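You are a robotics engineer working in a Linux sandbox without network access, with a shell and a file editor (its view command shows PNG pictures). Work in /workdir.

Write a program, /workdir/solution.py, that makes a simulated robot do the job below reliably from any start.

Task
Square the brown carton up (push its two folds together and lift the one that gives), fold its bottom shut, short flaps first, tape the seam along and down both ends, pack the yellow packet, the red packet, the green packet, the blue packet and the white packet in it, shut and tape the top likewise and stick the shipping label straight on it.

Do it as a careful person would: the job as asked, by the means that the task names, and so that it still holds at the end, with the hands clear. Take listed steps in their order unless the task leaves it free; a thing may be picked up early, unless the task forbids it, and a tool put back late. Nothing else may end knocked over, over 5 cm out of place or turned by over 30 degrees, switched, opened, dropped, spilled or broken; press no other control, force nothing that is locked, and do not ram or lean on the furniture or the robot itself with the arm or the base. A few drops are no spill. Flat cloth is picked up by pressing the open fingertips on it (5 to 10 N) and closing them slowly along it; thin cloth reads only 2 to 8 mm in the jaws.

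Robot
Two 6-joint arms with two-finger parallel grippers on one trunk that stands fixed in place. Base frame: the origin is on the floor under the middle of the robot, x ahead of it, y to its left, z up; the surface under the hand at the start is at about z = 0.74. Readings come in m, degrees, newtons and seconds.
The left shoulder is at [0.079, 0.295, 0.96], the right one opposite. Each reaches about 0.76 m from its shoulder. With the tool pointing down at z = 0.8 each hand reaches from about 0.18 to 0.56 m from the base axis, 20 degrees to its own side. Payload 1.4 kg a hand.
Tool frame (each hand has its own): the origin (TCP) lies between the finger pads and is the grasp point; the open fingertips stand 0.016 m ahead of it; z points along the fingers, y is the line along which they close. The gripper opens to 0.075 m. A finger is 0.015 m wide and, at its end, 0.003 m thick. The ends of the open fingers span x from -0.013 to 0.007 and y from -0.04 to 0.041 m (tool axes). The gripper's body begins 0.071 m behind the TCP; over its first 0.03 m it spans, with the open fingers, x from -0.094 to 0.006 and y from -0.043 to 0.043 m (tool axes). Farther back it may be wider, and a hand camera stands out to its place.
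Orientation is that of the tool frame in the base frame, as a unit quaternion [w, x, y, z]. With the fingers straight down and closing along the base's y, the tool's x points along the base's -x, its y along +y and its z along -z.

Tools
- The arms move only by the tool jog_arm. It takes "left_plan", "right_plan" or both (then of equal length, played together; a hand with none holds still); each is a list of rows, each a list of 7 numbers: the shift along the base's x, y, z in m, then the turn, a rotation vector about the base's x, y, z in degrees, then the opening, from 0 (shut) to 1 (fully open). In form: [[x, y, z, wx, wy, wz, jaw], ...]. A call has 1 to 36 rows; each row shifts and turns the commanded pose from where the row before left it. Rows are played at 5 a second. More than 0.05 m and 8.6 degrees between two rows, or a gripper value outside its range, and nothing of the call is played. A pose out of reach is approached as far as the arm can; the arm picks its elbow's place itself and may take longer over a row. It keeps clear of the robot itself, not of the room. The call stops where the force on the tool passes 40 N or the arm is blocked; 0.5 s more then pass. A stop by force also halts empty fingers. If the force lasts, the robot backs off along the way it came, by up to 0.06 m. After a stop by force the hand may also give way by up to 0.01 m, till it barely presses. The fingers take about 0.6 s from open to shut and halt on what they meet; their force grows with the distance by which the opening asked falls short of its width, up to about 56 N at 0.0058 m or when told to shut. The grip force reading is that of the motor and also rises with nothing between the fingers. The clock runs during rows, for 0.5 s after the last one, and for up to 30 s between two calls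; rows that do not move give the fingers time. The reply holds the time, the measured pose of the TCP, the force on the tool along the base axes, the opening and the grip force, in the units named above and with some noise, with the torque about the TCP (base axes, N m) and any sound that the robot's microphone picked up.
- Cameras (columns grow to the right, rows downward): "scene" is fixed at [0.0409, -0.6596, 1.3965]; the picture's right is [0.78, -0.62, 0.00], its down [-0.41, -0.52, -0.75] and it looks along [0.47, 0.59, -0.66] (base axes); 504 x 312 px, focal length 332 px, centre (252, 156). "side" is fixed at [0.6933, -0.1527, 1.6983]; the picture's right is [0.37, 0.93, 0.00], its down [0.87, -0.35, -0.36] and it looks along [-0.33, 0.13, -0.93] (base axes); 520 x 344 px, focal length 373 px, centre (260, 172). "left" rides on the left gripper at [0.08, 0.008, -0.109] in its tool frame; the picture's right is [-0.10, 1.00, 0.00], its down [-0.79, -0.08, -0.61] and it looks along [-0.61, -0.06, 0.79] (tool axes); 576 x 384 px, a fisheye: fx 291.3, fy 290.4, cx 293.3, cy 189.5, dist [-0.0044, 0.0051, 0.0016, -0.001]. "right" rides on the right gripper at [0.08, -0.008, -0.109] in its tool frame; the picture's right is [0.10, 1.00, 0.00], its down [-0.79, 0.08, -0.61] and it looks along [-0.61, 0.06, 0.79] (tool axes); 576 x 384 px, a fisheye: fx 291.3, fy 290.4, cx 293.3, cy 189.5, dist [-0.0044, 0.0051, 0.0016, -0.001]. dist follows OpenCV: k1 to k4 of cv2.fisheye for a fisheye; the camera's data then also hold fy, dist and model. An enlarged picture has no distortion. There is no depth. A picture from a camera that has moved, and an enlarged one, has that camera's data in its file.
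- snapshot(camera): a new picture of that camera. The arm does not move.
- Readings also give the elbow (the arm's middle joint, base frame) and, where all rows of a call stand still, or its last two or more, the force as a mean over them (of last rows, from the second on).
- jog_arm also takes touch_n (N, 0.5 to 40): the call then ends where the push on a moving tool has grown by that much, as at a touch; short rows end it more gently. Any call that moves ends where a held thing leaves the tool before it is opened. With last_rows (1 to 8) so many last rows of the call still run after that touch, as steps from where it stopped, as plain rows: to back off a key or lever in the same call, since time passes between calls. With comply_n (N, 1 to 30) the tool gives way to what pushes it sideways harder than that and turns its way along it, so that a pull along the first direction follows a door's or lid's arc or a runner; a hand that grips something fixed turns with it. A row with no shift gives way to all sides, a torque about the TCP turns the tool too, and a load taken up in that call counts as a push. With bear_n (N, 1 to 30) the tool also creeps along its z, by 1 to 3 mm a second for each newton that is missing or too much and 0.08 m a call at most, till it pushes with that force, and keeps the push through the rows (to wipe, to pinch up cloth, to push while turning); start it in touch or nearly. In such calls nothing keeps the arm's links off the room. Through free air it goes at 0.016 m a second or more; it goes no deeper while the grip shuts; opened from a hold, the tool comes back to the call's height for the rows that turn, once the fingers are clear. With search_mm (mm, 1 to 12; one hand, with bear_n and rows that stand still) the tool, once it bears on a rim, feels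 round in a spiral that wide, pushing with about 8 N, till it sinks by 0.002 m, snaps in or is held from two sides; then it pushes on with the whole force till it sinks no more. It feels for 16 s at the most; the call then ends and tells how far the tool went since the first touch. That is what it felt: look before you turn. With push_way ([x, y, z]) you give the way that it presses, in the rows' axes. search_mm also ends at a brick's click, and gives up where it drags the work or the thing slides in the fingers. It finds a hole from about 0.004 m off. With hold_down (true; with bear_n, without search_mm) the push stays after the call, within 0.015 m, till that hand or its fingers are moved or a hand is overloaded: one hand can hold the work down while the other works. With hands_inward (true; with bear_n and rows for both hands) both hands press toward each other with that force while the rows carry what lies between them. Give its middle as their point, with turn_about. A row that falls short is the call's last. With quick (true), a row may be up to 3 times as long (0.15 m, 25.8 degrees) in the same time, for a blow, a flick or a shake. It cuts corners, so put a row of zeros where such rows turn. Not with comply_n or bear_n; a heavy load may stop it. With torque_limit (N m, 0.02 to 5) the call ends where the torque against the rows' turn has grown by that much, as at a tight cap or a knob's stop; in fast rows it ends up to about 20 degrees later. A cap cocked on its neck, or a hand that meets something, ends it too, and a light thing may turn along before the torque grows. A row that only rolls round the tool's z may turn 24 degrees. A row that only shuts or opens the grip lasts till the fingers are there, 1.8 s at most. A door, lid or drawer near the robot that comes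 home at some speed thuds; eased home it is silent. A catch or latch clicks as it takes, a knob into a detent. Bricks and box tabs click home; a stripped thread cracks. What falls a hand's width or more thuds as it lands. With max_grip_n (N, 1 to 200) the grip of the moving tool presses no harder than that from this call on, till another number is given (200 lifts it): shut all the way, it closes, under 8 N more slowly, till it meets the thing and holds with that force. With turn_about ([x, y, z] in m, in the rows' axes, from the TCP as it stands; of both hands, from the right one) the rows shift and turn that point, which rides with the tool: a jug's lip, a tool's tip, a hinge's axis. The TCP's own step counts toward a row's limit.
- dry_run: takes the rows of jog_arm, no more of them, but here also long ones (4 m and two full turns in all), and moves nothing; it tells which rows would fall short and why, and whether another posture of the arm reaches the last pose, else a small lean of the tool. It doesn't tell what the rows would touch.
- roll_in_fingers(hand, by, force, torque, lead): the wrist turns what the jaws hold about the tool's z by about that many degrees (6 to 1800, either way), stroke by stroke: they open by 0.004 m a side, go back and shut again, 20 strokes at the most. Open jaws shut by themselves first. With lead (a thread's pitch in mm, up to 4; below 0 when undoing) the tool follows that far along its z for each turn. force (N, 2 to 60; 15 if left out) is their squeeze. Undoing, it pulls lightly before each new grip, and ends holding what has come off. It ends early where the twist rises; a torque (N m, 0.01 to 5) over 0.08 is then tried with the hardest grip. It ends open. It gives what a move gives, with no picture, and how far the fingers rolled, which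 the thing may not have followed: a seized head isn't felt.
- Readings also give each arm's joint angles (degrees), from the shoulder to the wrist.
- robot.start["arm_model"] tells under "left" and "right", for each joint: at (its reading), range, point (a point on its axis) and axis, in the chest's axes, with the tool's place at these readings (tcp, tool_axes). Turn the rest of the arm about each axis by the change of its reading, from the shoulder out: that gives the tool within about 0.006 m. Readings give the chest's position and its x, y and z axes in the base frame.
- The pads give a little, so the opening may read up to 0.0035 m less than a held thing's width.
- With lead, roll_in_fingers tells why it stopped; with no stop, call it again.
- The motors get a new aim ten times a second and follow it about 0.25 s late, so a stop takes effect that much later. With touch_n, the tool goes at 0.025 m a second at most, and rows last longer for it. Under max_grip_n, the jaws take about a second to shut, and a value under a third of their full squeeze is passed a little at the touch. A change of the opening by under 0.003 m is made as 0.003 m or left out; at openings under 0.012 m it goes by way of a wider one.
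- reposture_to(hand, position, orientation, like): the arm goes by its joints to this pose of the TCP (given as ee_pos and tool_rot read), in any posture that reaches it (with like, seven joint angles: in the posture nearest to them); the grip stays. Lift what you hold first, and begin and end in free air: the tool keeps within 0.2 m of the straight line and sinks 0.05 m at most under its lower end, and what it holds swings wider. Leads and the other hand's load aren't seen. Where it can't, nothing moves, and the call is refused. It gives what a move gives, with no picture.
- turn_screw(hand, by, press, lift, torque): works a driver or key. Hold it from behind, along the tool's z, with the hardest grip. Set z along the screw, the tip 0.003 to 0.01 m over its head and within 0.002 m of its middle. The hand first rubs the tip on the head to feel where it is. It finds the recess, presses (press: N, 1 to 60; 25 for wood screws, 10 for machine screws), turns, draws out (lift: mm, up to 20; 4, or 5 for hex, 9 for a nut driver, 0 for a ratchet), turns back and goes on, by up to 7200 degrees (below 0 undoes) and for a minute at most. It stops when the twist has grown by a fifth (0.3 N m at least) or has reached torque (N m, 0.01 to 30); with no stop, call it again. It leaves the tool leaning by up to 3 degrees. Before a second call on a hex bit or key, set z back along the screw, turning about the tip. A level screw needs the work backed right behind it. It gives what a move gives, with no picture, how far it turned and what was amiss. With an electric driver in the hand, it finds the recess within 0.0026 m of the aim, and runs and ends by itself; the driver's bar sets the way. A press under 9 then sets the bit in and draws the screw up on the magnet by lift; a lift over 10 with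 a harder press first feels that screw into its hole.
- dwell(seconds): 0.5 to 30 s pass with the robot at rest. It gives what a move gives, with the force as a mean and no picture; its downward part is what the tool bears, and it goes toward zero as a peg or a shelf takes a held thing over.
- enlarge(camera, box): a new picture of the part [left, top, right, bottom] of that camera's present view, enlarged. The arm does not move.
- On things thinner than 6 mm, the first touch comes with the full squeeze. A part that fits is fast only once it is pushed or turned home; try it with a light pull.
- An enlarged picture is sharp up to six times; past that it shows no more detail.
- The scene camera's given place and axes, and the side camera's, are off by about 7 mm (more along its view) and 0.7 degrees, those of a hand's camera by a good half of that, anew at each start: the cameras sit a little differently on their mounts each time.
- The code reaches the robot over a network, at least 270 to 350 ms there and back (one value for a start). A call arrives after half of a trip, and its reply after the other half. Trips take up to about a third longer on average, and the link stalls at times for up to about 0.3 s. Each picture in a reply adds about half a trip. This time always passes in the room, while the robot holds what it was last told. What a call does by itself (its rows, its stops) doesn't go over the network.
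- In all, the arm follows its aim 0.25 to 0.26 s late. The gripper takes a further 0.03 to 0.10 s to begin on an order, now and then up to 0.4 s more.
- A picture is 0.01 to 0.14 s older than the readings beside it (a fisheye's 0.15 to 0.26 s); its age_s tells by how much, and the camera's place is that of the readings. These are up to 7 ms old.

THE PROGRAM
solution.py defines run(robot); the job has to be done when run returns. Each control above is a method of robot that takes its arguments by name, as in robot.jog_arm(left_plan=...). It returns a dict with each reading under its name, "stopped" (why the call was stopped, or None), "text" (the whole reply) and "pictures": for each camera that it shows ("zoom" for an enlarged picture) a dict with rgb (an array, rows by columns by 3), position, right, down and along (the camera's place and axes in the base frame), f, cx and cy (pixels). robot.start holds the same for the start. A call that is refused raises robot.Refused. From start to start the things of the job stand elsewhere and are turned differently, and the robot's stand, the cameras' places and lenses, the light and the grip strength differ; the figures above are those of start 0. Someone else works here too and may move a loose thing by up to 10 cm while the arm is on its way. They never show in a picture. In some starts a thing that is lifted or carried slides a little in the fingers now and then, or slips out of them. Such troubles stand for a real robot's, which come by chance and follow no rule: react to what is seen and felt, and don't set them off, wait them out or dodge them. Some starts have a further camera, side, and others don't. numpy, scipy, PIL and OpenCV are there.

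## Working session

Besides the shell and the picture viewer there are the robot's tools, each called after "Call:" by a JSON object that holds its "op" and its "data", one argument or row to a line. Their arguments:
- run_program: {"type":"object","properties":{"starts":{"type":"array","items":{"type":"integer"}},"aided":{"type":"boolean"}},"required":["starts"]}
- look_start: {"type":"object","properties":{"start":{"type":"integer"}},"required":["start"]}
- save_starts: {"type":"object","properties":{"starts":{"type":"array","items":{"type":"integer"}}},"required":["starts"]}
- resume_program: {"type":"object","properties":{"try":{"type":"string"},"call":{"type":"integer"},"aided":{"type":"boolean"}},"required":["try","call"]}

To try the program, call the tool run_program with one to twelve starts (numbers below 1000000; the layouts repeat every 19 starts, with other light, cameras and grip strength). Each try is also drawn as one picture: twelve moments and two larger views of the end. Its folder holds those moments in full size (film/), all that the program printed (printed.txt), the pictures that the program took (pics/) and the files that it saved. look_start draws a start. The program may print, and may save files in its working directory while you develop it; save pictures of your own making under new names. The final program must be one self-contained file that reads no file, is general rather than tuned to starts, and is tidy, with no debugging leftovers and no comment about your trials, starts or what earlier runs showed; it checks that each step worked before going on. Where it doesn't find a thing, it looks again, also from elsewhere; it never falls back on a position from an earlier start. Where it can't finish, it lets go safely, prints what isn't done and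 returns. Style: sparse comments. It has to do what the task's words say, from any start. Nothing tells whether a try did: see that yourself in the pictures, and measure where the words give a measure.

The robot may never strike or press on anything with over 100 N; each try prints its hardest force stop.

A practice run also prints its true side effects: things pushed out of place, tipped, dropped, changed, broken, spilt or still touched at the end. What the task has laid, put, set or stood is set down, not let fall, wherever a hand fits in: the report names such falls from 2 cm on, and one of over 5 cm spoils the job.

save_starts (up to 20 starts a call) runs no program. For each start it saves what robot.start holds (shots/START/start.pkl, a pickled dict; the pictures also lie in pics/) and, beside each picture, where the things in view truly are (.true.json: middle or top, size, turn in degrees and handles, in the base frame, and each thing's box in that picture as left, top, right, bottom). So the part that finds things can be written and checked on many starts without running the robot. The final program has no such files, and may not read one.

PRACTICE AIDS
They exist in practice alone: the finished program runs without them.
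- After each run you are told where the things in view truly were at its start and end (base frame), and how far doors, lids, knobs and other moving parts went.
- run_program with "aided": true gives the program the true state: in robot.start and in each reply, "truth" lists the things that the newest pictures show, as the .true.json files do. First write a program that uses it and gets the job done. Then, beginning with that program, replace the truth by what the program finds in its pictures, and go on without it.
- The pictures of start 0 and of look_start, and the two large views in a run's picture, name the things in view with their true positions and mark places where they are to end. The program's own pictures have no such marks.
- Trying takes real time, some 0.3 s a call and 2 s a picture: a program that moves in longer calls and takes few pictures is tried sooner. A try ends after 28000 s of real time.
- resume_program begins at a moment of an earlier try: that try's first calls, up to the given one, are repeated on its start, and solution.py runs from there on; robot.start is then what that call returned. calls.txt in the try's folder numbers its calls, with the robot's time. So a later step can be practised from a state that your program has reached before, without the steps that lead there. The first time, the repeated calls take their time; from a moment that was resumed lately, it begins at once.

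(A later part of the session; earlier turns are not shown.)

```bash
cd /workdir; cat src/room.py src/sight.py
```

```text
from sight import *

# ---------------------------------------------------------------- the room

UNEXPLORED = [Box(pose((0.65, 0, TABLE)), (1, 2, 0.2)), Box(pose((0.8, 0, 0.9)), (0.44, 2, 0.6))]
RESTING = (PACKET, PACKET[[0, 2, 1]], PACKET[[1, 2, 0]])
FEEDER_IN_LABEL = pose((0, 0.026, -0.0375))
GOOD = 0.5


def step_in(profile, first, last):
    """The index from first to last at which a profile rises most."""
    return max(range(max(first, 3), min(last, len(profile) - 3)), key=lambda k: sum(profile[k:k + 3]) - sum(profile[k - 3:k]))


def shift_between(A, B):
    return norm((A - B)[:3, 3]) + 0.001 * abs(wrap(heading(A[:, 0]) - heading(B[:, 0]), 180))


def outline(box):
    return [apply(box.T, p) for p in block(2 * box.half + 0.01)]


class Room:
    """What stands where, as far as it has been seen."""

    def __init__(self, rig):
        self.rig, self.eyes = rig, Eyes(rig)
        self.where, self.size, self.carton = {}, {colour: PACKET for colour in COLOURS}, None
        self.guesses, self.views, self.missing = [], [], set()
        self.edge = self.right_edge = self.wood = None
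        rig.things['unexplored'] = UNEXPLORED

    def parts(self, name, T):
        if name == 'gun':
            return [Box(T @ pose(middle), size) for middle, size in GUN_BOXES]
        if name == 'label':
            return [Box(T @ FEEDER_IN_LABEL, FEEDER), Box(T, (*LABEL, 0.002))]
        return [Box(T, self.size[name])]

    def put(self, name, T):
        self.where[name], self.rig.things[name] = T, self.parts(name, T)

    def put_carton(self, carton):
        self.carton, self.rig.things['carton'] = carton, carton.boxes()

    def tour(self, spread=0):
        """Pictures of the whole table by both hands."""
        pictures = []
        for h in HANDS:
            self.rig.park(OTHER[h])
            for q in LOOKING_POSTURES + self.rig.rng.uniform(-spread, spread, LOOKING_POSTURES.shape):
                self.rig.travel(h, q, STROKE)
                pictures.append(self.eyes.take(h))
        return pictures

    def viewpoint(self, h, points, earlier, ignore):
        """A posture from which the camera has a free view of the points, unlike the earlier ones."""
        rig, arm, n, between = self.rig, self.rig.arm[h], 3000, self.rig.rng.uniform
        middle = points.mean(0)
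        radius = norm(points - middle).max()
        turn, up, tilt, roll = np.radians([between(0, 360, n), between(40, 88, n), between(10, 26, n), between(0, 360, n)])
        way = np.stack([np.cos(turn) * np.cos(up), np.sin(turn) * np.cos(up), np.sin(up)], -1)
        sight = np.stack([-np.sin(tilt), between(-0.25, 0.25, n), np.cos(tilt)], -1)
        R = tool(-way, np.stack([np.cos(roll), np.sin(roll), 0 * roll], -1)) @ np.swapaxes(tool(sight, X), 1, 2)
        eye = middle + way * (between(0.2, 0.33, (n, 1)) + 0.7 * radius)
        q, margin = arm.ik(pose(eye - R @ self.eyes.mount[h][:3, 3], R))
        keep = (margin > 6) & (np.abs(q[:, 4] - 90) < 65) & (eye[:, 0] > SHELF.half[0])
        q, eye, way, R = q[keep], eye[keep], way[keep], R[keep] @ self.eyes.mount[h][:3, :3]
        seen = self.eyes.bare[h].shows((points - eye[:, None]) @ R)
        cost = norm((q - rig.joints(h)) * (1.5, 1.5, 1, 0.7, 0.7, 0.5)) / 500 + 0.5 * norm(eye - middle)
        for picture in earlier:
            cost += 2 * np.maximum(way @ unit(picture.T[:3, 3] - middle) - 0.7, 0)
        best = np.argsort(cost - seen.mean(1))[:150]
        best = best[rig.clearance(h, q[best], jaw=STROKE) > 0.025][:40]
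        require(len(best), f'the {h} hand finds no place to look from')
        rays = points[:, None] + (eye[best, None, None] - points[:, None]) * np.linspace(0.05, 0.95, 16)[:, None]
        rays = np.pad(rays, ((0, 0),) * 3 + ((0, 1),), constant_values=0.008)
        other = rig.arm[OTHER[h]].balls(rig.joints(OTHER[h]))
        clear = (gap(rays, other) > 0) & (box_gap(rays, rig.boxes(('unexplored', *ignore))) > 0)
        return q[best[np.argmin(cost[best] - (seen[best] & clear).mean(1))]]

    def look(self, hands, points, ignore, earlier=()):
        pictures = []
        for h in hands:
            self.rig.travel(h, self.viewpoint(h, points, [*earlier, *pictures], ignore), STROKE)
            pictures.append(self.eyes.take(h))
            self.rig.idle.add(h)
        return pictures

    def clutter(self, but=()):
        """Polygons that may look like card."""
        boxes = [box for name, boxes in self.rig.things.items() if name not in ('carton', 'unexplored', *but) for box in boxes]
        return [traced(rectangle(0.1, 1.2, self.wood - 0.005, 1, TABLE), 10)] + [p for box in boxes for p in outline(box)]

    def survey(self, pictures):
        table, card = (fused(pictures, kind, TABLE) for kind in ('table', 'card'))
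        row, column = (lambda x: round((x - SEARCH_CORNER[0]) / SEARCH_RES)), (lambda y: round((y - SEARCH_CORNER[1]) / SEARCH_RES))
        top = np.maximum(table, card)
        near = step_in(top[:, column(-0.5):column(0.3)].mean(1), row(0.1), row(0.36))
        wood = step_in((card - table)[near + 3:near + 110].mean(0), column(0.1), column(0.5))
        right = step_in(top[near + 3:near + 70].mean(0), wood - 235, wood - 215)
        self.edge = SEARCH_CORNER[0] + near * SEARCH_RES
        self.right_edge, self.wood = SEARCH_CORNER[1] + vec(right, wood) * SEARCH_RES
        x, y, yaw = grid(self.edge + np.arange(0.36, 0.6, 0.012), self.wood - np.arange(0.25, 0.72, 0.015), range(-15, 16, 3)).T
        sheet = leaflet_among(pictures, placed(x, y, TABLE, yaw)) @ LEAFLET_SLOPE
        self.rig.things['leaflet'] = [Box(sheet @ pose((0.15, 0, -0.045)), (0.32, 0.44, 0.1))]
        for name in ('gun', 'label', 'green', 'blue', 'red', 'yellow', 'white'):
            if not self.pick_out(name, pictures):
                self.hunt(name)
        x, y, yaw = search(pictures, FLAT_SHAPE, TABLE, range(-175, 0, 5), 1, lambda x, y: y < self.wood - 0.15)[0]
        self.put_carton(Carton(x, y, yaw, shear=FLAT_SHEAR))
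        self.fit_carton(best_views(pictures, self.carton.shape(), 5), [self.carton])
        del self.rig.things['unexplored']

    def forms(self, name, tumbled):
        """(shape, height of its origin, size) for the ways in which a thing may lie."""
        if name in COLOURS:
            return ([(packet_shape(name, size), TABLE + size[2] / 2, size) for size in RESTING] if tumbled
                    else [(packet_shape(name), TABLE + PACKET[2] / 2, PACKET)])
        return [(GUN_SHAPE, TABLE + 0.029, None) if name == 'gun' else (LABEL_SHAPE, TABLE + FEEDER[2], None)]

    def on_flat(self, x, y):
        flat = self.carton
        return flat is not None and flat.shear > 80 and bool((np.abs(apply(inv(flat.at(0)), (x, y, 0))[:2]) < (0.2, 0.13)).all())

    def pick_out(self, name, pictures, near=None, tumbled=False):
        """Finds a thing in pictures, anywhere or where it was; True if it is there."""
        others = self.rig.boxes((name, 'carton', 'unexplored', *self.missing))
        yaws = range(-140, -39, 10) if name == 'label' else range(0, 360, 10)

        def vacant(x, y):
            free = [box.distance(np.stack([x, y, 0 * x + TABLE + 0.02], -1)) > 0.012 for box in others] + [x > self.edge]
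            if tumbled and name in self.where:
                free.append(np.hypot(x - self.where[name][0, 3], y - self.where[name][1, 3]) < 0.28)
            return np.all(free, 0)

        results = []
        for shape, z, size in self.forms(name, tumbled):
            for start in search(pictures, shape, z, yaws, 3, vacant) if near is None else [vec(*near[:2, 3], heading(near[:, 0]))]:
                def place(v):
                    return placed(v[0], v[1], z + 0.01 * (name in COLOURS and self.on_flat(*start[:2])), v[2])

                views = best_views(pictures, moved(shape, place(start)), 4)
                if len(views) > tumbled:
                    v, quality = fit(views, lambda v: moved(shape, place(v)), start, (0.006, 0.006, 4))
                    if (near is not None or vacant(*v[:2])) and (size is None or colour_of(views, place(v), size) == name):
                        results.append((quality, place(v), size))
                        if quality > 0.7:
                            break
        quality, T, size = max(results, key=lambda r: r[0], default=(0, None, None))
        if quality < GOOD:
            return False
        self.size[name] = size
        self.put(name, T)
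        self.missing.discard(name)
        return True

    def again(self, name, pictures):
        """Finds a thing that has been seen before."""
        return any(self.pick_out(name, pictures, near, tumbled) for tumbled in (False, True)[:1 + (name in COLOURS)]
                   for near in (self.where[name], None))

    def check(self, h, name):
        """Makes sure of a thing's place with this hand's camera, from where it is or else from better places."""
        picture, before = self.eyes.take(h), self.where[name]
        if self.pick_out(name, [picture], before) and shift_between(before, self.where[name]) < 0.02:
            return True
        self.put(name, before)
        if not self.again(name, [picture] + self.look([h, h], circle(before[:3, 3], 0.12, 8), ignore=[name])):
            self.lose(name, before[:3, 3])
            raise Trouble(f'the {name} is not where it was')
        return False

    def drag(self, h, name, top, way):
        """A fingertip on a thing's top draws it this way along the table."""
        rig, out = self.rig, level(heading(top - self.rig.arm[h].base))
        path = [rig.arm[h].nearest(tip(top + s * way, tool(out * tan(30) - Z, -out)), keep=8) for s in np.linspace(0, 1, 6)]
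        rig.travel(h, rig.arm[h].nearest(hover(path[0], 0.05)), 0)
        rig.move(h, [hover(path[0], 0.01), Press(path[0], -Z * 8)], step=0.008, hold=1)
        self.put(name, shifted(self.where[name], way))
        rig.move(h, [Press(T, 5 * unit(way) - Z * 9) for T in path], step=0.008, hold=1)
        rig.move(h, [path[-1], hover(path[-1], 0.06)], step=0.012)
        self.hunt(name)

    def lose(self, name, near):
        self.where[name] = placed(*near[:2], TABLE, 0)
        self.rig.things[name] = [Box(self.where[name], (0.2, 0.2, 0.12))]
        self.missing.add(name)

    def in_carton(self, colour, pictures):
        """Finds a packet that lies in the open carton."""
        a, w, layer, yaw = grid(np.linspace(-0.07, 0.07, 15), np.linspace(-0.04, 0.04, 9), (0.5, 1.5), range(0, 180, 45)).T
        places = self.carton.at(FLOOR) @ placed(a, w, layer * PACKET[2], yaw)
        shares = np.max([coloured(p, colour, places, PACKET) for p in pictures], 0)
        if shares.max() < (0.6 if colour == 'white' else 0.3):
            return False
        self.put(colour, places[shares.argmax()])
        self.missing.discard(colour)
        return True

    def hunt(self, name):
        """Looks for a thing round its last place, in the carton and then all over the table."""
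        inside = name in COLOURS and self.carton and self.carton.standing and self.carton.floored
        places = [vec(self.edge + x, y, TABLE) for y in (0.2, -0.05, -0.4) for x in (0.13, 0.37)]
        if name in self.where:
            last = self.where[name][:3, 3]
            places = [last] + ([self.carton.at(FLOOR)[:3, 3]] if inside else []) + sorted(places, key=lambda p: norm(p - last))
        for place in places:
            h, within = 'left' if place[1] > -0.1 else 'right', inside and self.carton.covers(place)
            self.rig.park(OTHER[h])
            pictures = self.look([h, h], circle(place, 0.07 if within else 0.12, 8), ignore=[name])
            if within and self.in_carton(name, pictures):
                return
            if any(self.pick_out(name, pictures, None, tumbled) for tumbled in (False, True)[:1 + (name in COLOURS)]):
                return
        raise Trouble(f'the {name} is nowhere to be seen')

    def fit_carton(self, pictures, guesses, free=(), reach=0.0):
        """Fits the best of the guesses, tried within reach of where they stand; True if that matches."""
        names, clutter = ('x', 'y', 'yaw', *free), self.clutter()
        windows = [Window(p, guesses[0].shape(), reach + 0.1, clutter) for p in pictures]
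        span = np.arange(-reach, reach + 0.001, 0.03)
        guesses = [replace(c, x=c.x + dx, y=c.y + dy) for c in guesses for dx, dy in grid(span, span)]
        guess = max(guesses, key=lambda c: sum(w.score(shape) for shape in [c.shape()] for w in windows))

        def carton_at(v):
            carton = replace(guess, **dict(zip(names, map(float, v))))
            return replace(carton, shear=FLAT_SHEAR if carton.shear > 80 else max(carton.shear, -45))

        v, quality = fit(pictures, lambda v: carton_at(v).shape(), [getattr(guess, name) for name in names],
                         (0.012, 0.012, 4) + (8,) * len(free), clutter)
        if quality > GOOD:
            self.put_carton(carton_at(v))
        return quality > GOOD

    def see_carton(self, hands=HANDS, free=()):
        guesses, self.views, reach = self.guesses or [self.carton], [], 0
        for _ in range(3):
            self.views += self.look(hands, guesses[0].plates()[[0, 1, 3, 4, 6, 7, 9, 10], 2:].reshape(-1, 3), ignore=['carton'])
            if not self.fit_carton(self.views, guesses, free, reach):
                reach += 0.12
            elif min(math.hypot(c.x - self.carton.x, c.y - self.carton.y) for c in guesses) > 0.05:
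                guesses, reach = [self.carton] + guesses, 0
            else:
                if any(c.floored and not c.standing for c in guesses):
                    self.tell_way_up()
                self.guesses = []
                return self.carton
        raise Trouble('the carton is not as expected')

    def band(self, z, across):
        return apply(self.carton.at(z), grid(np.linspace(-0.11, 0.11, 23), np.linspace(-across, across, 5), [0]))

    def on_top(self, kind, z, across):
        """How much of a band along the carton's top shows this kind of surface in the last views."""
        seen = votes(self.views, kind, self.band(z, across))
        return (seen > 0).sum() / max((seen != 0).sum(), 1)

    def seam_taped(self):
        """Glare hides the tape's colour, but not in the same place in every view."""
        seam = self.band(self.see_carton().rim()[2, 3], 0.004)
        for hands in ((), HANDS, HANDS):
            self.views += self.look(hands, seam[::8], ['carton'], self.views)
            if np.any([votes([p], 'tape', seam) > 0 for p in self.views], 0).mean() > 0.9:
                return True
        return False

    def tell_way_up(self):
        """With one end shut the outline is much the same every way up, but the top is taped, plain or open."""
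        seen = self.carton
        if self.on_top('tape', TABLE + 0.189, 0.01) > 0.4:
            carton = Carton(seen.x, seen.y, seen.yaw, standing=True, near=90, far=90, ends=90)
        else:
            carton = Carton(seen.x, seen.y, seen.yaw, standing=self.on_top('lit', TABLE + 0.18, 0.05) < 0.55, floored=True)
        if carton != seen and not self.fit_carton(self.views, [carton]):
            self.put_carton(carton)
from shapes import *

# ---------------------------------------------------------------- finding things

TINTS = {'card': (57, 15, 0.28, 1.5), 'red': (3, 24, 0.5, 3), 'yellow': (80, 10, 0.55, 3), 'green': (135, 35, 0.32, 3),
         'blue': (-138, 35, 0.3, 3), 'disc': (61, 9, 0.52, 0.92), 'tape': (64, 12, 0.68, 3),
         'orange': (48, 28, 0.17, 3), 'handle': (2, 20, 0.28, 3)}


def ramp(value, middle, width):
    return np.clip((value - middle) / width + 0.5, 0, 1)


class Colours:
    """How well each pixel of a picture goes with each kind of surface, from 0 to 1."""

    def __init__(self, picture):
        dim = max(110 - picture.grey.mean(), 0)
        rgb = (cv2.GaussianBlur(np.float32(picture.rgb), (0, 0), 0.1 + dim / 70) + np.float32(4 + dim / 8)) / np.float32(picture.grey + dim / 8)
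        a, b = np.log(rgb[..., 0] / rgb[..., 1]), np.log(rgb[..., 1] / rgb[..., 2])
        self.hue, self.strength, self.light = np.degrees(np.arctan2(b, a)), np.hypot(a, b), rgb.mean(-1)
        plain = np.float32((self.strength < 0.09) & (self.light > 0.45) & (self.light < 1.25) | (self.share('card') > 0.5) & (self.light > 0.7))
        wide = [cv2.blur(cv2.blur(m * ~picture.hidden, (41, 41)), (41, 41)) for m in (plain * self.light, plain)]
        around = (wide[0] + 0.02) / (wide[1] + 0.02)
        headroom = np.float32(255 / picture.grey.mean()) / around - 1
        self.lighter = (self.light / around - 1) / np.clip(headroom / 0.4, 0.3, 1)

    def share(self, kind):
        if kind in TINTS:
            hue, span, least, most = TINTS[kind]
            return (ramp(-np.abs(wrap(self.hue - hue)), -span, 6) * ramp(self.strength, least, 0.12)
                    * ramp(-self.strength, -most, 0.1) * ramp(self.light, 0.16, 0.06))
        if kind == 'table':
            return ramp(-self.strength, -0.13, 0.06) * ramp(self.light, 0.45, 0.1) * ramp(-self.light, -1.35, 0.15)
        if kind == 'pale':
            return ramp(-self.strength, -0.25, 0.1)
        if kind == 'lit':
            return ramp(self.light, 0.68, 0.1)
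        if kind == 'white':
            return ramp(self.lighter, 0.2, 0.12) * ramp(-self.strength, -0.3, 0.12)
        if kind == 'paper':
            return cv2.morphologyEx(self.share('white'), cv2.MORPH_CLOSE, np.ones((5, 5)))
        if kind == 'feeder':
            dark = ramp(-self.light, -0.8, 0.2) * ramp(-self.strength, -0.3, 0.1)
            return cv2.morphologyEx(np.maximum(dark, self.share('white')), cv2.MORPH_CLOSE, np.ones((5, 5)))
        if kind == 'roll':
            return np.minimum((self.share('tape') + self.share('orange')) / 2 + self.share('handle'), 1)
        colour, face = kind.split()
        parts = [colour, 'disc', 'red' if colour in ('yellow', 'white') else 'white']
        own = np.minimum(sum(map(self.share, parts)), 1)
        return cv2.morphologyEx(own, cv2.MORPH_CLOSE, np.ones((3, 3) if face == 'top' else (7, 7)))


def evidence(picture, kind):
    if picture.colours is None:
        picture.colours = Colours(picture)
    return np.float32(2 * picture.colours.share(kind) - 1) * ~picture.hidden


def paint(mask, picture, polygons, corner=0):
    uv = np.clip(picture.project(np.vstack(polygons)) - corner, -3000, 3000)
    for part in np.split(np.rint(uv * 16).astype(np.int32), np.cumsum([len(p) for p in polygons[:-1]], dtype=int)):
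        cv2.fillPoly(mask, [part], 1, shift=4)
    return mask


class Window:
    """The part of a picture round a shape; polygons that are given as unknown speak neither for nor against it."""

    def __init__(self, picture, shape, reach, unknown):
        points = np.vstack([p for _, polygons in shape for p in polygons])
        uv, border = picture.project(points), 12 + 300 * reach / norm(points - picture.T[:3, 3]).min()
        self.picture = picture
        self.lo = np.clip(uv.min(0) - border, 0, (picture.w - 1, picture.h - 1)).astype(int)
        hi = np.clip(uv.max(0) + border, self.lo + 1, (picture.w, picture.h)).astype(int)
        part = np.s_[self.lo[1]:hi[1], self.lo[0]:hi[0]]
        self.known = np.float32(~picture.hidden[part])
        if unknown:
            self.known *= 1 - paint(np.zeros_like(self.known), picture, unknown, self.lo)
        self.maps = [evidence(picture, kind)[part] * self.known for kind, _ in shape]

    def masks(self, shape):
        return [paint(np.zeros_like(self.known), self.picture, polygons, self.lo) for _, polygons in shape]

    def score(self, shape):
        return sum(np.vdot(mask, m) for mask, m in zip(self.masks(shape), self.maps))

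    def tally(self, shape):
        """For each layer: evidence and pixels along the inside of its outline, and along the outside."""
        out = []
        for mask, m in zip(self.masks(shape), self.maps):
            outside = cv2.dilate(mask, np.ones((13, 13))) - cv2.dilate(mask, np.ones((3, 3)))
            inside = cv2.erode(mask, np.ones((3, 3))) - cv2.erode(mask, np.ones((13, 13)))
            out.append([np.vdot(zone, values) for zone in (inside, outside) for values in (m, self.known)])
        return np.array(out)


def fit(pictures, shape_at, start, steps, unknown=()):
    """The numbers near start for which shape_at(numbers) fits the pictures best, and how well (-1 to 1)."""
    start, steps = np.array(start, float), np.array(steps, float)
    windows = [Window(p, shape_at(start), 3 * steps[0], unknown) for p in pictures]
    x = np.zeros(len(start))

    def cost(x):
        shape = shape_at(start + x * steps)
        return 3 * x @ x - sum(w.score(shape) for w in windows)

    for size in (1, -0.3):
        simplex = x + size * np.vstack([0 * x, np.eye(len(x))])
        x = minimize(cost, x, method='Nelder-Mead',
                     options=dict(initial_simplex=simplex, xatol=0.03, fatol=1e9, maxfev=50 * len(x))).x
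    tally = sum(w.tally(shape_at(start + x * steps)) for w in windows)
    inside, outside = tally[:, 0] / (tally[:, 1] + 30), tally[:, 2] / (tally[:, 3] + 30)
    return start + x * steps, float(np.mean(inside - outside) / 2)


SEARCH_CORNER, SEARCH_SHAPE, SEARCH_RES = vec(0.06, -0.82, 0), (220, 332), 0.004


def fused(pictures, kind, z):
    """The evidence of all pictures, laid on the level at height z."""
    total, count = np.zeros(SEARCH_SHAPE, np.float32), np.full(SEARCH_SHAPE, 0.3, np.float32)
    for p in pictures:
        flat, seen = p.from_above(evidence(p, kind), SEARCH_CORNER + Z * z, SEARCH_SHAPE, SEARCH_RES)
        cells = SEARCH_CORNER[:2] + np.moveaxis(np.indices(SEARCH_SHAPE), 0, -1) * SEARCH_RES
        weight = seen * np.clip(2 - 0.8 * norm(cells - p.T[:2, 3]) / max(p.T[2, 3] - z, 0.01), 0, 1)
        total += flat * weight
        count += weight
    return total / count


def search(pictures, shape, z, yaws, count, allowed):
    """The likeliest (x, y, yaw) of a shape whose origin is at height z, anywhere on the table."""
    half = int(max(norm(np.vstack(polygons)[:, :2]).max() for _, polygons in shape) / SEARCH_RES) + 5
    maps, scores = [fused(pictures, kind, z + polygons[0][:, 2].mean()) for kind, polygons in shape], []
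    for yaw in yaws:
        scores.append(0)
        for (_, polygons), m in zip(moved(shape, placed(0, 0, 0, yaw)), maps):
            mask = np.zeros((2 * half + 1,) * 2, np.float32)
            for p in polygons:
                cv2.fillPoly(mask, [np.rint((p[:, 1::-1] / SEARCH_RES + half) * 16).astype(np.int32)], 1, shift=4)
            ring = cv2.dilate(mask, np.ones((7, 7))) - mask
            scores[-1] += cv2.filter2D(m, -1, mask / mask.sum() - 0.5 * ring / ring.sum(), borderType=cv2.BORDER_CONSTANT)
    cells = SEARCH_CORNER[:2, None, None] + np.indices(SEARCH_SHAPE) * SEARCH_RES
    scores, found = np.where(allowed(*cells), scores, -9), []
    for _ in range(count):
        k, r, c = np.unravel_index(scores.argmax(), scores.shape)
        found.append(vec(*SEARCH_CORNER[:2] + vec(r, c) * SEARCH_RES, yaws[k]))
        scores[:, max(r - 10, 0):r + 10, max(c - 10, 0):c + 10] = -9
    return found


def leaflet_among(pictures, places):
    """The pose at which the leaning sheet is most plainly lighter inside its rim than outside."""
    rims = [apply(places @ LEAFLET_SLOPE, traced(rectangle(-d, 0.297 + d, -0.21 - d, 0.21 + d, 0), 6)) for d in (-0.012, 0.012)]
    score = np.zeros(len(places))
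    for p in pictures:
        if p.shows(rims[0].mean(0)).mean() > 0.2:
            light = np.where(p.hidden, np.nan, np.log(cv2.blur(p.rgb[..., 0], (3, 3)) + np.float32(8)))
            inner, outer = map(p.project, rims)
            step = np.clip(p.sample(light, inner) - p.sample(light, outer), -0.15, 0.15)
            score += np.nansum(step * (p.inside(inner) & p.inside(outer)), -1)
    return places[score.argmax()]


def votes(pictures, kind, points):
    """For each point, how far the pictures speak for this kind of surface there."""
    return sum(p.shows(points) * p.sample(evidence(p, kind), p.project(points)) for p in pictures)


def coloured(picture, colour, T, size):
    """The share of a packet's top at T that shows this colour."""
    points = apply(T, grid(np.linspace(-0.4, 0.4, 9), np.linspace(-0.4, 0.4, 7), [0.5]) * size)
    return (votes([picture], colour.replace('white', 'pale'), points) + picture.shows(points)).mean(-1) / 2


def print_at(picture, points):
    """The fine pattern that a picture shows at these points, as a unit vector."""
    light = np.log(np.float32(picture.rgb) + 10)
    fine = cv2.GaussianBlur(light, (0, 0), 2) - cv2.GaussianBlur(light, (0, 0), 7)
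    values = picture.sample(fine, picture.project(points))
    return unit((values - values.mean(-2, keepdims=True)).reshape(*points.shape[:-2], -1))


def colour_of(pictures, T, size):
    return max(COLOURS, key=lambda colour: sum(coloured(p, colour, T, size) for p in pictures))


def best_views(pictures, shape, count):
    points = np.vstack([polygons[0] for _, polygons in shape])
    worth = [np.mean(p.shows(points) * (p.T[2, 3] - points[:, 2]) / norm(points - p.T[:3, 3]) ** 2) for p in pictures]
    return [pictures[k] for k in np.argsort(worth)[::-1][:count] if worth[k] > 0.2 * max(worth)]
```

```bash
cd /workdir; cat src/job.py src/rig.py src/arm.py
```

```text
from things import *

# ---------------------------------------------------------------- the job


class Job:
    def __init__(self, robot):
        self.rig = Rig(robot)
        self.room = Room(self.rig)
        self.carton, self.packets, self.tape, self.label = (
            work(self.rig, self.room) for work in (CartonWork, PacketWork, TapeWork, LabelWork))
        self.spot, self.tours, self.sealed = None, 0, False

    def steps(self):
        packing = [(f'packing the {colour} packet', self.pack, colour) for colour in COLOURS]
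        return [('looking round', self.look_round), ('laying the tape gun ready', self.ready_gun), ('making room', self.make_room),
                ('squaring the carton', self.carton.square), ('standing it up', self.stand_up),
                ('folding the bottom', self.fold), ('taping the bottom', self.seal),
                ('turning it over', self.flip), ('standing it on its bottom', self.stand_up), *packing,
                ('folding the top', self.fold), ('taping the top', self.seal),
                ('sticking the label on', self.stick_label), ('putting the tape gun back', self.tape.turn_back),
                ('clearing the hands', self.let_go)]

    def look_round(self):
        room = self.room
        pictures, self.tours = room.tour(4 * (self.tours > 0)), self.tours + 1
        room.eyes.calibrate(pictures)
        room.survey(pictures)

    def hand_sweep(self, h):
        """The spheres that this hand will pass through in squaring the carton."""
        work, flat, loose = self.carton, self.room.carton, ('gun', *COLOURS)
        place = work.best_place(lambda c: work.squaring_ease(c, loose), flat, (flat.yaw, -80, -90), 'square the carton', loose)
        path = np.array(work.squaring(h, place, loose)[1].path())
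        return self.rig.arm[h].balls(self.rig.arm[h].ik(path)[0], hand_balls(0)).reshape(-1, 4)

    def ready_gun(self):
        self.rig.park('left')
        self.tape.turn_ready(self.hand_sweep('right'))

    def make_room(self):
        room = self.room
        y = np.clip(apply(room.where['gun'], ROLL)[1] + 0.25, -0.175, -0.15)
        self.spot = Carton(np.interp(room.edge, (0.15, 0.31), (0.39, 0.42)), y, -41, standing=True)
        sweep = self.hand_sweep('left')
        sweep = sweep[sweep[:, 2] - sweep[:, 3] < TABLE + 0.06]

        def in_the_way(places, size):
            rim = apply(places, traced(rectangle(-0.5, 0.5, -0.5, 0.5, 0.5), 4) * size)
            under_hand = gap(np.concatenate([rim, 0 * rim[..., :1]], -1), sweep) < 0.012
            return under_hand | ((rim[..., 1] < y + 0.175) & (rim[..., 0] < self.spot.x + 0.23)).any(-1)

        self.packets.clear_away(in_the_way)

    def stand_up(self):
        self.carton.stand_up(self.spot)

    def flip(self):
        self.spot = replace(self.spot, x=0.435)
        self.carton.flip(replace(self.spot, x=0.42, yaw=-75))

    def fold(self):
        room, tape = self.room, self.tape

        def ease(carton):
            return min(tape.ease(carton), self.carton.ease(carton)) if apart(carton, self.spot) < 0.06 else -1

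        self.sealed = False
        if room.carton.floored:
            room.see_carton()
        if room.carton.near < 20:
            self.carton.fold_ends()
        self.carton.place_for(ease, self.spot, (-35, -40, -45), 'tape it')
        gun = room.where['gun']
        if tape.reach(gun, TAPING) < 3 or box_gap(carried(gun, GUN_BALLS), room.carton.boxes()) < 0.03:
            tape.bring(tape.rest)
        self.carton.fold_sides()

    def seal(self):
        if min(self.room.carton.near, self.room.carton.far) < 80 or 'left' in self.rig.idle:
            self.fold()
        self.tape.tape()
        self.sealed = True

    def pack(self, colour):
        self.packets.pack(colour)

    def stick_label(self):
        label = self.label
        place = label.on_carton()
        if place is None:
            label.find()
            self.carton.place_for(lambda carton: label.best_way(carton)[0], self.room.carton, (-40, -55, -70, -85), 'take the label')
            label.lay()
            place = label.on_carton()
        require(place is not None, 'the label is not on the carton')
        label.press_on(place)

    def let_go(self):
        """Draws the hands back from what they touch, sets down what they carry and parks them."""
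        rig, room = self.rig, self.room
        if room.carton and room.carton.near > 80 and not self.sealed:
            room.guesses = [replace(room.carton, near=51, far=51), room.carton]
            rig.things['carton'] = room.carton.boxes() + room.guesses[0].boxes()
        if self.tape.grasp is not None:
            self.tape.lift()
        for h in HANDS:
            if not rig.load[h].weight:
                rig.withdraw(h)
        if self.packets.held:
            self.packets.free_hand()
        if self.tape.grasp is not None:
            self.tape.free_hand()
        for h in sorted(HANDS, key=lambda h: -rig.tool(h)[2, 3]):
            rig.park(h)

    def recover(self):
        room = self.room
        self.let_go()
        if room.carton and self.spot:
            guess = (room.guesses or [room.carton])[0]
            flaps = guess.standing and (guess.near < 80 or not self.sealed)
            loose = {'shear': not guess.floored and guess.ends < 45, 'ends': flaps and guess.near < 20, 'near': flaps, 'far': flaps}
            room.see_carton(HANDS, [name for name in loose if loose[name]])
        for name in sorted(room.missing):
            room.hunt(name)

    def attempt(self, what, step, *args, mend=None):
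        """Does a step; after trouble, takes stock and tries again."""
        for turn in range(8):
            try:
                if turn:
                    (mend or self.recover)()
                step(*args)
                return True
            except Trouble as trouble:
                print(f'{what}: {trouble}')
        return False


def run(robot):
    job = Job(robot)
    steps = job.steps()
    for k, step in enumerate(steps):
        if not job.attempt(*step):
            print('Not done:', ', '.join(what for what, *_ in steps[k:]))
            job.attempt('letting go', job.let_go, mend=job.let_go)
            return
from arm import *

# ---------------------------------------------------------------- motion

NO_BALLS = np.zeros((0, 4))
PARK = {h: pose((0.27, -0.47 * SIDE[h], 1.0), DOWN) for h in HANDS}


class Press:
    """A tool pose at which a point (the fingertip if none is given) is to exert a force."""

    def __init__(self, T, force, point=None):
        self.T, self.force = T, force
        self.point = apply(T, FINGERTIP) if point is None else point


class Load:
    """What a hand carries, in its tool frame."""

    def __init__(self, balls=NO_BALLS, weight=0.0, middle=np.zeros(3)):
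        self.balls, self.weight, self.middle = balls, weight, middle


class Rig:
    """Both arms. Poses given and returned are true ones; the joints' offsets are allowed for here."""

    def __init__(self, robot):
        self.robot, self.reply = robot, robot.start
        self.arm = {h: Arm(h, self.reply['arm_model'][h], vec(*self.reply['chest position'])) for h in HANDS}
        self.sent = {h: self.read(h) for h in HANDS}
        self.unsure = {h: False for h in HANDS}
        self.jaw = {h: min(self.opening(h), STROKE) for h in HANDS}
        self.load = {h: Load() for h in HANDS}
        self.things, self.heard, self.idle = {}, [], set(HANDS)
        self.rng = np.random.default_rng(0)

    def call(self, name, **args):
        try:
            reply = getattr(self.robot, name)(**args)
        except self.robot.Refused as refusal:
            raise Trouble(f'{name} was refused: {refusal}') from None
        if 'left_ee_pos' in reply:
            self.reply = reply
        self.heard += re.findall(r'heard: (.*)', reply.get('text') or '')
        return reply

    def read(self, h):
        w, x, y, z = self.reply[h + '_tool_rot']
        return pose(self.reply[h + '_ee_pos'] + self.arm[h].shift, Rotation.from_quat([x, y, z, w]).as_matrix())

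    def correct(self, h, offset, shift):
        arm = self.arm[h]
        self.sent[h] = shifted(self.sent[h], shift - arm.shift)
        arm.base, arm.offset, arm.shift = arm.base + shift - arm.shift, offset, shift

    def joints(self, h):
        return self.arm[h].true(self.arm[h].ik(self.read(h))[0])

    def aimed(self, h):
        return self.arm[h].true(self.arm[h].ik(self.sent[h])[0])

    def tool(self, h):
        return self.arm[h].fk(self.joints(h))

    def opening(self, h):
        return self.reply[h + '_opening']

    def force(self, h):
        return vec(*self.reply[h + '_ft_force'])

    def lead(self, h, q):
        arm, load = self.arm[h], self.load[h]
        return arm.give(q, apply(arm.fk(q), load.middle), Z * load.weight) if load.weight else 0

    def command(self, h, goal):
        arm = self.arm[h]
        T = goal.T if isinstance(goal, Press) else goal
        q, margin = arm.reach(T)
        if margin < 1:
            near = arm.nearest(T, keep=1.5)
            q, margin = arm.ik(near)
            if margin < 0 or angle(T, near) > 20:
                raise Trouble(f'the {h} hand cannot reach {T[:3, 3].round(3)}')
        lead = self.lead(h, q) + (arm.give(q, goal.point, goal.force) if isinstance(goal, Press) else 0)
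        return arm.fk(arm.motor(q, lead))

    def play(self, paths, jaw=None, step=0.03, turn=7.0, hold=0, **options):
        """Plays commanded poses, the same number for each hand."""
        self.jaw.update({h: w for h, w in (jaw or {}).items() if w is not None})
        self.idle -= set(paths)
        track = {h: [self.sent[h]] for h in paths}
        for ends in zip(*paths.values()):
            legs = [(h, track[h][-1], end) for h, end in zip(paths, ends)]
            n = max(max(norm((b - a)[:3, 3]) / step, angle(a, b) / turn, 1) for _, a, b in legs)
            n = math.ceil(n - 1e-6)
            for h, a, b in legs:
                track[h] += [blend(a, b, (k + 1) / n) for k in range(n)]
        for h in track:
            track[h] += track[h][-1:] * hold
        for first in range(0, len(next(iter(track.values()))) - 1, 36):
            plans = {}
            for h, poses in track.items():
                part = poses[first:first + 37]
                plans[h + '_plan'] = [[*map(float, (b - a)[:3, 3]), *map(float, np.degrees(logr(b[:3, :3] @ a[:3, :3].T))),
                                       float(min(1.0, self.jaw[h] / STROKE))] for a, b in zip(part, part[1:])]
                self.sent[h] = part[-1]
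            reply = self.call('jog_arm', **plans, **options)
            short = re.search(r'.*out of reach.*', reply['text'])
            if reply['stopped'] or short:
                for h in HANDS:
                    self.sent[h], self.unsure[h] = self.read(h), True
                raise Trouble(reply['stopped'] or short.group())

    def move(self, h, goals, jaw=None, **options):
        goals = goals if isinstance(goals, list) else [goals]
        self.play({h: [self.command(h, g) for g in goals]}, {h: jaw}, **options)

    def move_both(self, pairs, **options):
        self.play({h: [self.command(h, pair[k]) for pair in pairs] for k, h in enumerate(HANDS)}, **options)

    def grip(self, h, jaw, force=None, hold=3):
        options = {} if force is None else {'max_grip_n': force}
        self.play({h: [self.sent[h]]}, {h: jaw}, hold=hold, **options)
        return self.opening(h)

    def settle(self, h, T, within=0.002):
        """Takes out what the soft joints trail; for free air."""
        now = self.tool(h)
        if norm((T - now)[:3, 3]) > within:
            self.play({h: [pose(self.sent[h][:3, 3] + 0.8 * (T - now)[:3, 3], self.sent[h][:3, :3])]})

    def weigh(self, h, T):
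        """Corrects the load's weight by the sag at T, reached from both sides to cancel the friction."""
        arm, load, sag = self.arm[h], self.load[h], 0
        for side in (-1, 1):
            self.move(h, [shifted(T, Z * 0.02 * side), T], step=0.01, hold=1)
            sag += (T - self.tool(h))[2, 3] / 2
        q = arm.ik(T)[0]
        load.weight *= np.clip(1 + sag / (arm.fk(q + self.lead(h, q)) - T)[2, 3], 0.6, 1.4)

    def boxes(self, ignore=()):
        return [box for name, boxes in self.things.items() if name not in ignore for box in boxes]

    def clearance(self, h, q, jaw=None, ignore=(), other=True, load=None, floor=TABLE):
        """Clearance of the arm at joints q from the table, the things, the trunk and the other arm."""
        arm, load = self.arm[h], self.load[h].balls if load is None else load
        hand = np.vstack([hand_balls(self.jaw[h] if jaw is None else jaw), load])
        hull, fine = arm.balls(q), arm.balls(q, hand)[..., 4:, :]
        room = np.minimum(box_gap(fine, self.boxes(ignore)), (fine[..., 2] - fine[..., 3]).min(-1) - floor)
        room = np.minimum(room, arm.trunk_gap(q, np.vstack([HULL_BALLS, hand])))
        room = np.minimum(room, gap(hull[..., :3, :], hull[..., 15:, :]) - 0.025)
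        if other:
            o = OTHER[h]
            theirs = self.arm[o].balls(self.aimed(o), np.vstack([HULL_BALLS, self.load[o].balls]))
            room = np.minimum(room, gap(arm.balls(q, np.vstack([HULL_BALLS, load])), theirs) - 0.02)
        return room

    def ease(self, h, poses, jaw=STROKE, ignore=(), load=NO_BALLS, floor=TABLE - 0.03):
        """The least margin along a path, or along each of several: degrees at the joints, millimetres from things."""
        q, margin = self.arm[h].ik(np.array([g.T if isinstance(g, Press) else g for g in poses]))
        ease = margin.min(-1, keepdims=True)
        within = ease[..., 0] > 0
        room = self.clearance(h, q[within], jaw, ignore, False, load, floor)
        ease[within] = np.minimum(ease[within], 1000 * room.min(-1, keepdims=True))
        return ease[..., 0]

    def route(self, h, a, b, margin, **what):
        """A list of postures from a to b with free straight joint moves between them, or None."""
        arm, ends = self.arm[h], np.array([a, b])
        at_ends = self.clearance(h, ends, **what)

        def free(p, q):
            path = np.linspace(p, q, int(np.abs(q - p).max() / 2.5) + 2)
            allowed = (at_ends - 0.002 + 0.0006 * np.abs(path[:, None] - ends).max(-1)).min(-1)
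            return (self.clearance(h, path, **what) >= np.minimum(allowed, margin)).all()

        if free(a, b):
            return [a, b]
        away = [arm.nearest(shifted(backed(T, back), Z * up)) for T in arm.fk(ends)
                for back, up in ((0.04, 0), (0.1, 0), (0, 0.04), (0, 0.09), (0, 0.15), (0, 0.22), (0.05, 0.1))]
        away, reach = arm.ik(np.array(away))
        wild = a + self.rng.uniform(0, 1, (400, 1)) * (b - a) + self.rng.normal(0, 1, (400, 6)) * (20, 25, 25, 30, 25, 25)
        wild = wild[(arm.margin(wild) > 6) & (wild[:, 2] > 35) & (np.abs(wild[:, 4] - 90) < 70)]
        wild = wild[(np.abs(arm.ik(arm.fk(wild))[0] - wild).max(-1) < 1) & (arm.fk(wild)[:, 2, 2] < 0)]
        nodes = np.vstack([ends, away[reach > 3.5], wild[self.clearance(h, wild, **what) > margin + 0.01][:70]])
        cost = norm((nodes[:, None] - nodes) * (1.5, 1.5, 1, 0.7, 0.7, 0.4)) + 8
        known = set()
        for _ in range(400):
            before = dijkstra(cost, directed=False, indices=1, return_predecessors=True)[1]
            if before[0] < 0:
                break
            chain = [0]
            while chain[-1] != 1:
                chain.append(before[chain[-1]])
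            for i, j in zip(chain, chain[1:]):
                if (i, j) not in known and not free(nodes[i], nodes[j]):
                    cost[i, j] = cost[j, i] = 0
                    break
                known.add((i, j))
            else:
                return list(nodes[chain])
        return None

    def travel(self, h, goal, jaw=None, ignore=(), step=0.045):
        """Goes round everything to a pose or a posture."""
        arm = self.arm[h]
        if goal.shape == (4, 4):
            goal, margin = arm.ik(arm.nearest(goal, keep=2))
            if margin < 0:
                raise Trouble(f'the {h} hand cannot get there')
        what = dict(jaw=self.opening(h) if jaw is None else jaw, ignore=ignore)
        o = OTHER[h]
        if o in self.idle and gap(arm.balls(np.linspace(self.joints(h), goal, 8)), self.arm[o].balls(self.aimed(o))).min() < 0.045:
            self.idle.clear()
            self.park(o)
        for margin in (0.025, 0.01, 0.002):
            route = self.route(h, self.joints(h), goal, margin, **what)
            if route:
                break
        else:
            raise Trouble(f'no free way for the {h} hand')
        poses = [self.sent[h]] * (2 if what['jaw'] < self.opening(h) - 0.01 else 0)
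        for p, q in zip(route, route[1:]):
            line = np.linspace(p, q, 60)
            line = arm.fk(arm.motor(line, self.lead(h, line)))
            last = line[0]
            for T, after in zip(line[1:], line[2:]):
                if norm((after - last)[:3, 3]) > step or angle(after, last) > 8:
                    poses.append(T)
                    last = T
            poses.append(line[-1])
        self.play({h: poses}, {h: jaw}, step=0.049, turn=8.5)
        if self.unsure[h] or norm((self.read(h) - self.sent[h])[:3, 3]) > 0.03:
            x, y, z, w = map(float, Rotation.from_matrix(self.sent[h][:3, :3]).as_quat())
            self.call('reposture_to', hand=h, position=[*map(float, self.sent[h][:3, 3] - arm.shift)],
                      orientation=[w, x, y, z], like=[*map(float, self.reply[h + '_joint angles'])])
            self.unsure[h] = False

    def travel_both(self, pair, jaws=(None, None), ignore=()):
        goals, jaws = dict(zip(HANDS, pair)), dict(zip(HANDS, jaws))
        postures = {h: self.arm[h].ik(goals[h])[0] for h in HANDS}
        apart = {h: gap(self.arm[h].balls(postures[h]), self.arm[OTHER[h]].balls(self.aimed(OTHER[h]))) for h in HANDS}
        first = max(HANDS, key=apart.get)
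        if apart[first] < 0.04:
            self.park(OTHER[first])
        self.idle.clear()
        for h in (first, OTHER[first]):
            self.travel(h, goals[h], jaws[h], ignore)

    def park(self, h):
        if norm((self.tool(h) - PARK[h])[:3, 3]) > 0.03:
            self.travel(h, PARK[h])

    def withdraw(self, h):
        """Lets go of card and backs off."""
        if self.jaw[h] == 0 and self.opening(h) > 0.0012:
            self.grip(h, min(self.opening(h) + 0.03, STROKE))
        self.load[h] = Load()
        arm, q, T = self.arm[h], self.joints(h), self.tool(h)
        if self.clearance(h, q, other=False) < 0.02:
            way = 0.05 * Z - 0.035 * T[:3, 2]
            if arm.trunk_gap(q) < 0.025:
                way[0] = max(way[0], 0.005)
            with suppress(Trouble):
                self.move(h, arm.nearest(shifted(T, way)), step=0.015)
from geo import *

# ---------------------------------------------------------------- kinematics

UPPER, FORE, RISE, WRIST = 0.264, 0.245, 0.06, 0.074
TCP_FROM_WRIST = vec(0.044, 0, 0.1664)
STIFFNESS = vec(1.8, 4, 4, 0.33, 0.19, 0.2)
SAG = vec(0, 0.9, 0, 1.8, 4, 0)
PLAY = vec(0, 0, 0, 0.18, 0, 0)
STROKE = 0.075
FINGERTIP = vec(0, 0, 0.016)
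DOWN = tool(-Z, -X)
SHELF = Box(pose((0, 0, 0.465)), (0.33, 0.876, 0.8))

HULL_BALLS = np.array([
    [0, 0, 0.008, 0.008], [-0.008, 0, -0.01, 0.016], [-0.02, 0, -0.035, 0.03],
    [-0.02, 0.025, -0.07, 0.03], [-0.02, -0.025, -0.07, 0.03], [-0.07, 0.025, -0.07, 0.028],
    [-0.07, -0.025, -0.07, 0.028], [-0.044, 0, -0.11, 0.033], [-0.044, 0, -0.145, 0.036],
    [0.02, 0, -0.12, 0.01], [0.05, 0, -0.12, 0.01], [0.085, 0, -0.12, 0.017]])
FINGER_BALLS = np.array([[x, r, z, r] for z, r, xs in (
    (0.013, 0.0025, (0.004, -0.005)), (0.002, 0.0035, (0.003, -0.015)), (-0.011, 0.0045, (0.002, -0.012, -0.027)),
    (-0.026, 0.007, (-0.001, -0.02, -0.039)), (-0.043, 0.0095, (-0.003, -0.03, -0.057)),
    (-0.061, 0.011, (-0.005, -0.032, -0.058, -0.083))) for x in xs])
PLATE_BALLS = np.array([[x, y, -0.08, 0.012] for x in (-0.005, -0.044, -0.083) for y in (-0.032, 0, 0.032)])
LEANS = np.array([np.eye(3)] + [rot(axis, a) for a in (2, 4, 6, 9, 12, 15, 19, 24, 30, 37, 45, 55)
                                for axis in grid(*[(-1, 0, 1)] * 3) if axis.any()])


def hand_balls(opening):
    finger = FINGER_BALLS + (0, opening / 2, 0, 0)
    return np.vstack([finger, finger * (1, -1, 1, 1), PLATE_BALLS, HULL_BALLS[7:]])


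def carried(T, balls):
    p = apply(T, balls[:, :3])
    return np.concatenate([p, np.broadcast_to(balls[:, 3:], p.shape[:-1] + (1,))], -1)


def gap(A, B):
    d = norm(A[..., :, None, :3] - B[..., None, :, :3])
    return (d - A[..., :, None, 3] - B[..., None, :, 3]).min((-1, -2))


def box_gap(balls, boxes):
    out = np.ones(balls.shape[:-2])
    for box in boxes:
        out = np.minimum(out, (box.distance(balls[..., :3]) - balls[..., 3]).min(-1))
    return out


class Arm:
    """One arm; poses and joint sets may be stacked."""
    USED = [0, 1, 3, 4, 5, 6]

    def __init__(self, side, model, chest):
        self.s = SIDE[side]
        self.lo, self.hi = np.array(model['range'])[self.USED].T
        self.base = np.array(model['point'][0]) * (1, 1, 0) + chest
        self.offset, self.shift = np.zeros(6), np.zeros(3)
        self.zeroed = self.ik(pose((0.33, -0.2 * self.s, 0.9), DOWN))[0]

    def frames(self, q):
        """Tool pose, a point on each joint and each joint's axis."""
        a = np.radians(np.asarray(q, float))[..., None]
        s, turn = self.s, self.s * a[..., 0, :]
        out, side = X * np.cos(turn) + Y * np.sin(turn), Y * np.cos(turn) - X * np.sin(turn)

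        def ahead(pitch):
            return out * np.cos(pitch) - Z * np.sin(pitch)

        p1 = a[..., 1, :] - np.pi / 2
        p2 = p1 + a[..., 2, :]
        p3 = p2 + a[..., 3, :]
        shoulder = self.base + 0.02 * out
        elbow = shoulder + UPPER * ahead(p1)
        knuckle = elbow + FORE * ahead(p2) + RISE * ahead(p2 - np.pi / 2)
        wrist = knuckle + WRIST * ahead(p3)
        x0 = ahead(p3 + np.pi / 2)
        z = ahead(p3) * np.sin(a[..., 4, :]) + s * side * np.cos(a[..., 4, :])
        x = x0 * np.cos(a[..., 5, :]) + s * np.cross(z, x0) * np.sin(a[..., 5, :])
        T = np.zeros(out.shape[:-1] + (4, 4))
        T[..., :3, :3] = np.stack([x, np.cross(z, x), z], -1)
        T[..., :3, 3] = wrist + T[..., :3, :3] @ TCP_FROM_WRIST
        T[..., 3, 3] = 1
        pts = np.stack([self.base + 0 * out, shoulder, elbow, knuckle, wrist, wrist], -2)
        return T, pts, np.stack([s * Z + 0 * out, side, side, side, s * x0, s * z], -2)

    def fk(self, q):
        return self.frames(q)[0]

    def ik(self, T):
        """Joint angles for T, and the degrees left to the nearest limit (below 0: out of reach)."""
        T = np.asarray(T)
        x, z = T[..., :3, 0], T[..., :3, 2]
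        w = T[..., :3, 3] - T[..., :3, :3] @ TCP_FROM_WRIST - self.base
        turn = np.arctan2(w[..., 1], w[..., 0])
        out = X * np.cos(turn)[..., None] + Y * np.sin(turn)[..., None]
        pitch = np.arctan2(-z[..., 2], dot(z, out))
        x0 = -out * np.sin(pitch)[..., None] - Z * np.cos(pitch)[..., None]
        r = dot(w, out) - 0.02 - WRIST * np.cos(pitch)
        h = w[..., 2] + WRIST * np.sin(pitch)
        fore, kink = math.hypot(FORE, RISE), math.atan2(RISE, FORE)
        c, unshifted = (((r + out @ d) ** 2 + (h + d[2]) ** 2 - UPPER ** 2 - fore ** 2) / (2 * UPPER * fore) for d in (0 * Z, self.shift))
        bend = np.arccos(np.clip(c, -1, 1))
        j2 = np.arctan2(r, h) - np.arctan2(fore * np.sin(bend), UPPER + fore * np.cos(bend))
        j3 = bend + kink
        q = np.degrees(np.stack([
            self.s * turn, j2, j3, wrap(pitch - j2 - j3 + np.pi / 2, 2 * np.pi),
            np.arccos(np.clip(self.s * dot(z, np.cross(Z, out)), -1, 1)),
            self.s * np.arctan2(dot(np.cross(x0, x), z), dot(x0, x))], -1))
        return q, np.minimum(self.margin(q), (0.98 - np.maximum(c, unshifted)) * 150)

    def margin(self, q):
        return np.minimum(q - self.offset - self.lo, self.hi + self.offset - q).min(-1)

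    def trunk_gap(self, q, hand=HULL_BALLS):
        """Clearance from the room that the robot, going by its motors, keeps free round its pole and shelf."""
        B = self.balls(q - self.error(q), np.vstack([hand, PLATE_BALLS + (0, 0, 0, 0.004)]))[..., 4:, :] - (*self.shift, 0)
        pole = np.hypot(B[..., 0], B[..., 1]) - 0.025
        return (np.minimum(pole, SHELF.distance(B[..., :3])) - B[..., 3]).min(-1)

    def reach(self, T):
        """Like ik, but what meets the trunk is out of reach."""
        q, margin = self.ik(T)
        room = self.trunk_gap(q)
        return q, np.where(room < 0, np.minimum(margin, 1000 * room), margin)

    def nearest(self, T, point=FINGERTIP, keep=5):
        """T, leaned about a point of the tool as little as it takes to be in reach."""
        if self.reach(T)[1] >= keep:
            return T
        C = np.tile(T, (len(LEANS), 1, 1))
        C[:, :3, :3] = T[:3, :3] @ LEANS
        C[:, :3, 3] = apply(T, point) - C[:, :3, :3] @ point
        margin = self.reach(C)[1]
        first = np.argmax(margin >= min(keep, margin.max()))
        ring = slice(0, 1) if first == 0 else slice(first, first + 26 - (first - 1) % 26)
        return C[ring][margin[ring].argmax()]

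    def give(self, q, point, force):
        """How far (degrees) the command has to lead q to exert this force at this point."""
        _, pts, axes = self.frames(q)
        lever = np.asarray(point)[..., None, :] - pts
        return dot(np.cross(axes, lever), np.asarray(force)[..., None, :]) / STIFFNESS

    def error(self, q):
        """How far (degrees) the joints stand from what their motors read: zero offset, sag and play."""
        lever = self.give(q, apply(self.fk(q), vec(-0.04, 0, -0.1)), -Z) * STIFFNESS
        return self.offset + SAG * lever + PLAY * np.tanh(lever / 0.005)

    def cancelling(self, offset):
        """The shift of the base that makes up for these offsets in the middle of the work space."""
        return (self.fk(self.zeroed) - self.fk(self.zeroed + offset))[:3, 3]

    def true(self, read):
        return read + self.error(read)

    def motor(self, q, lead=0):
        return np.clip(q - self.error(q) + lead, self.lo + 0.7, self.hi - 0.7)

    def balls(self, q, hand=HULL_BALLS):
        """Spheres (x, y, z, radius) that cover the arm; the hand's come last."""
        T, p, axes = self.frames(q)
        housing = p[..., 4, :] - 0.04 * self.s * axes[..., 4, :]
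        parts = []
        for a, b, radius, n in ((p[..., 1, :], p[..., 2, :], 0.042, 6), (p[..., 2, :], p[..., 3, :], 0.04, 7),
                                (housing, p[..., 4, :], 0.037, 2)):
            line = a[..., None, :] + np.linspace(0, 1, n)[:, None] * (b - a)[..., None, :]
            parts.append(np.concatenate([line, np.full(line.shape[:-1] + (1,), radius)], -1))
        return np.concatenate(parts + [carried(T, hand)], -2)
```

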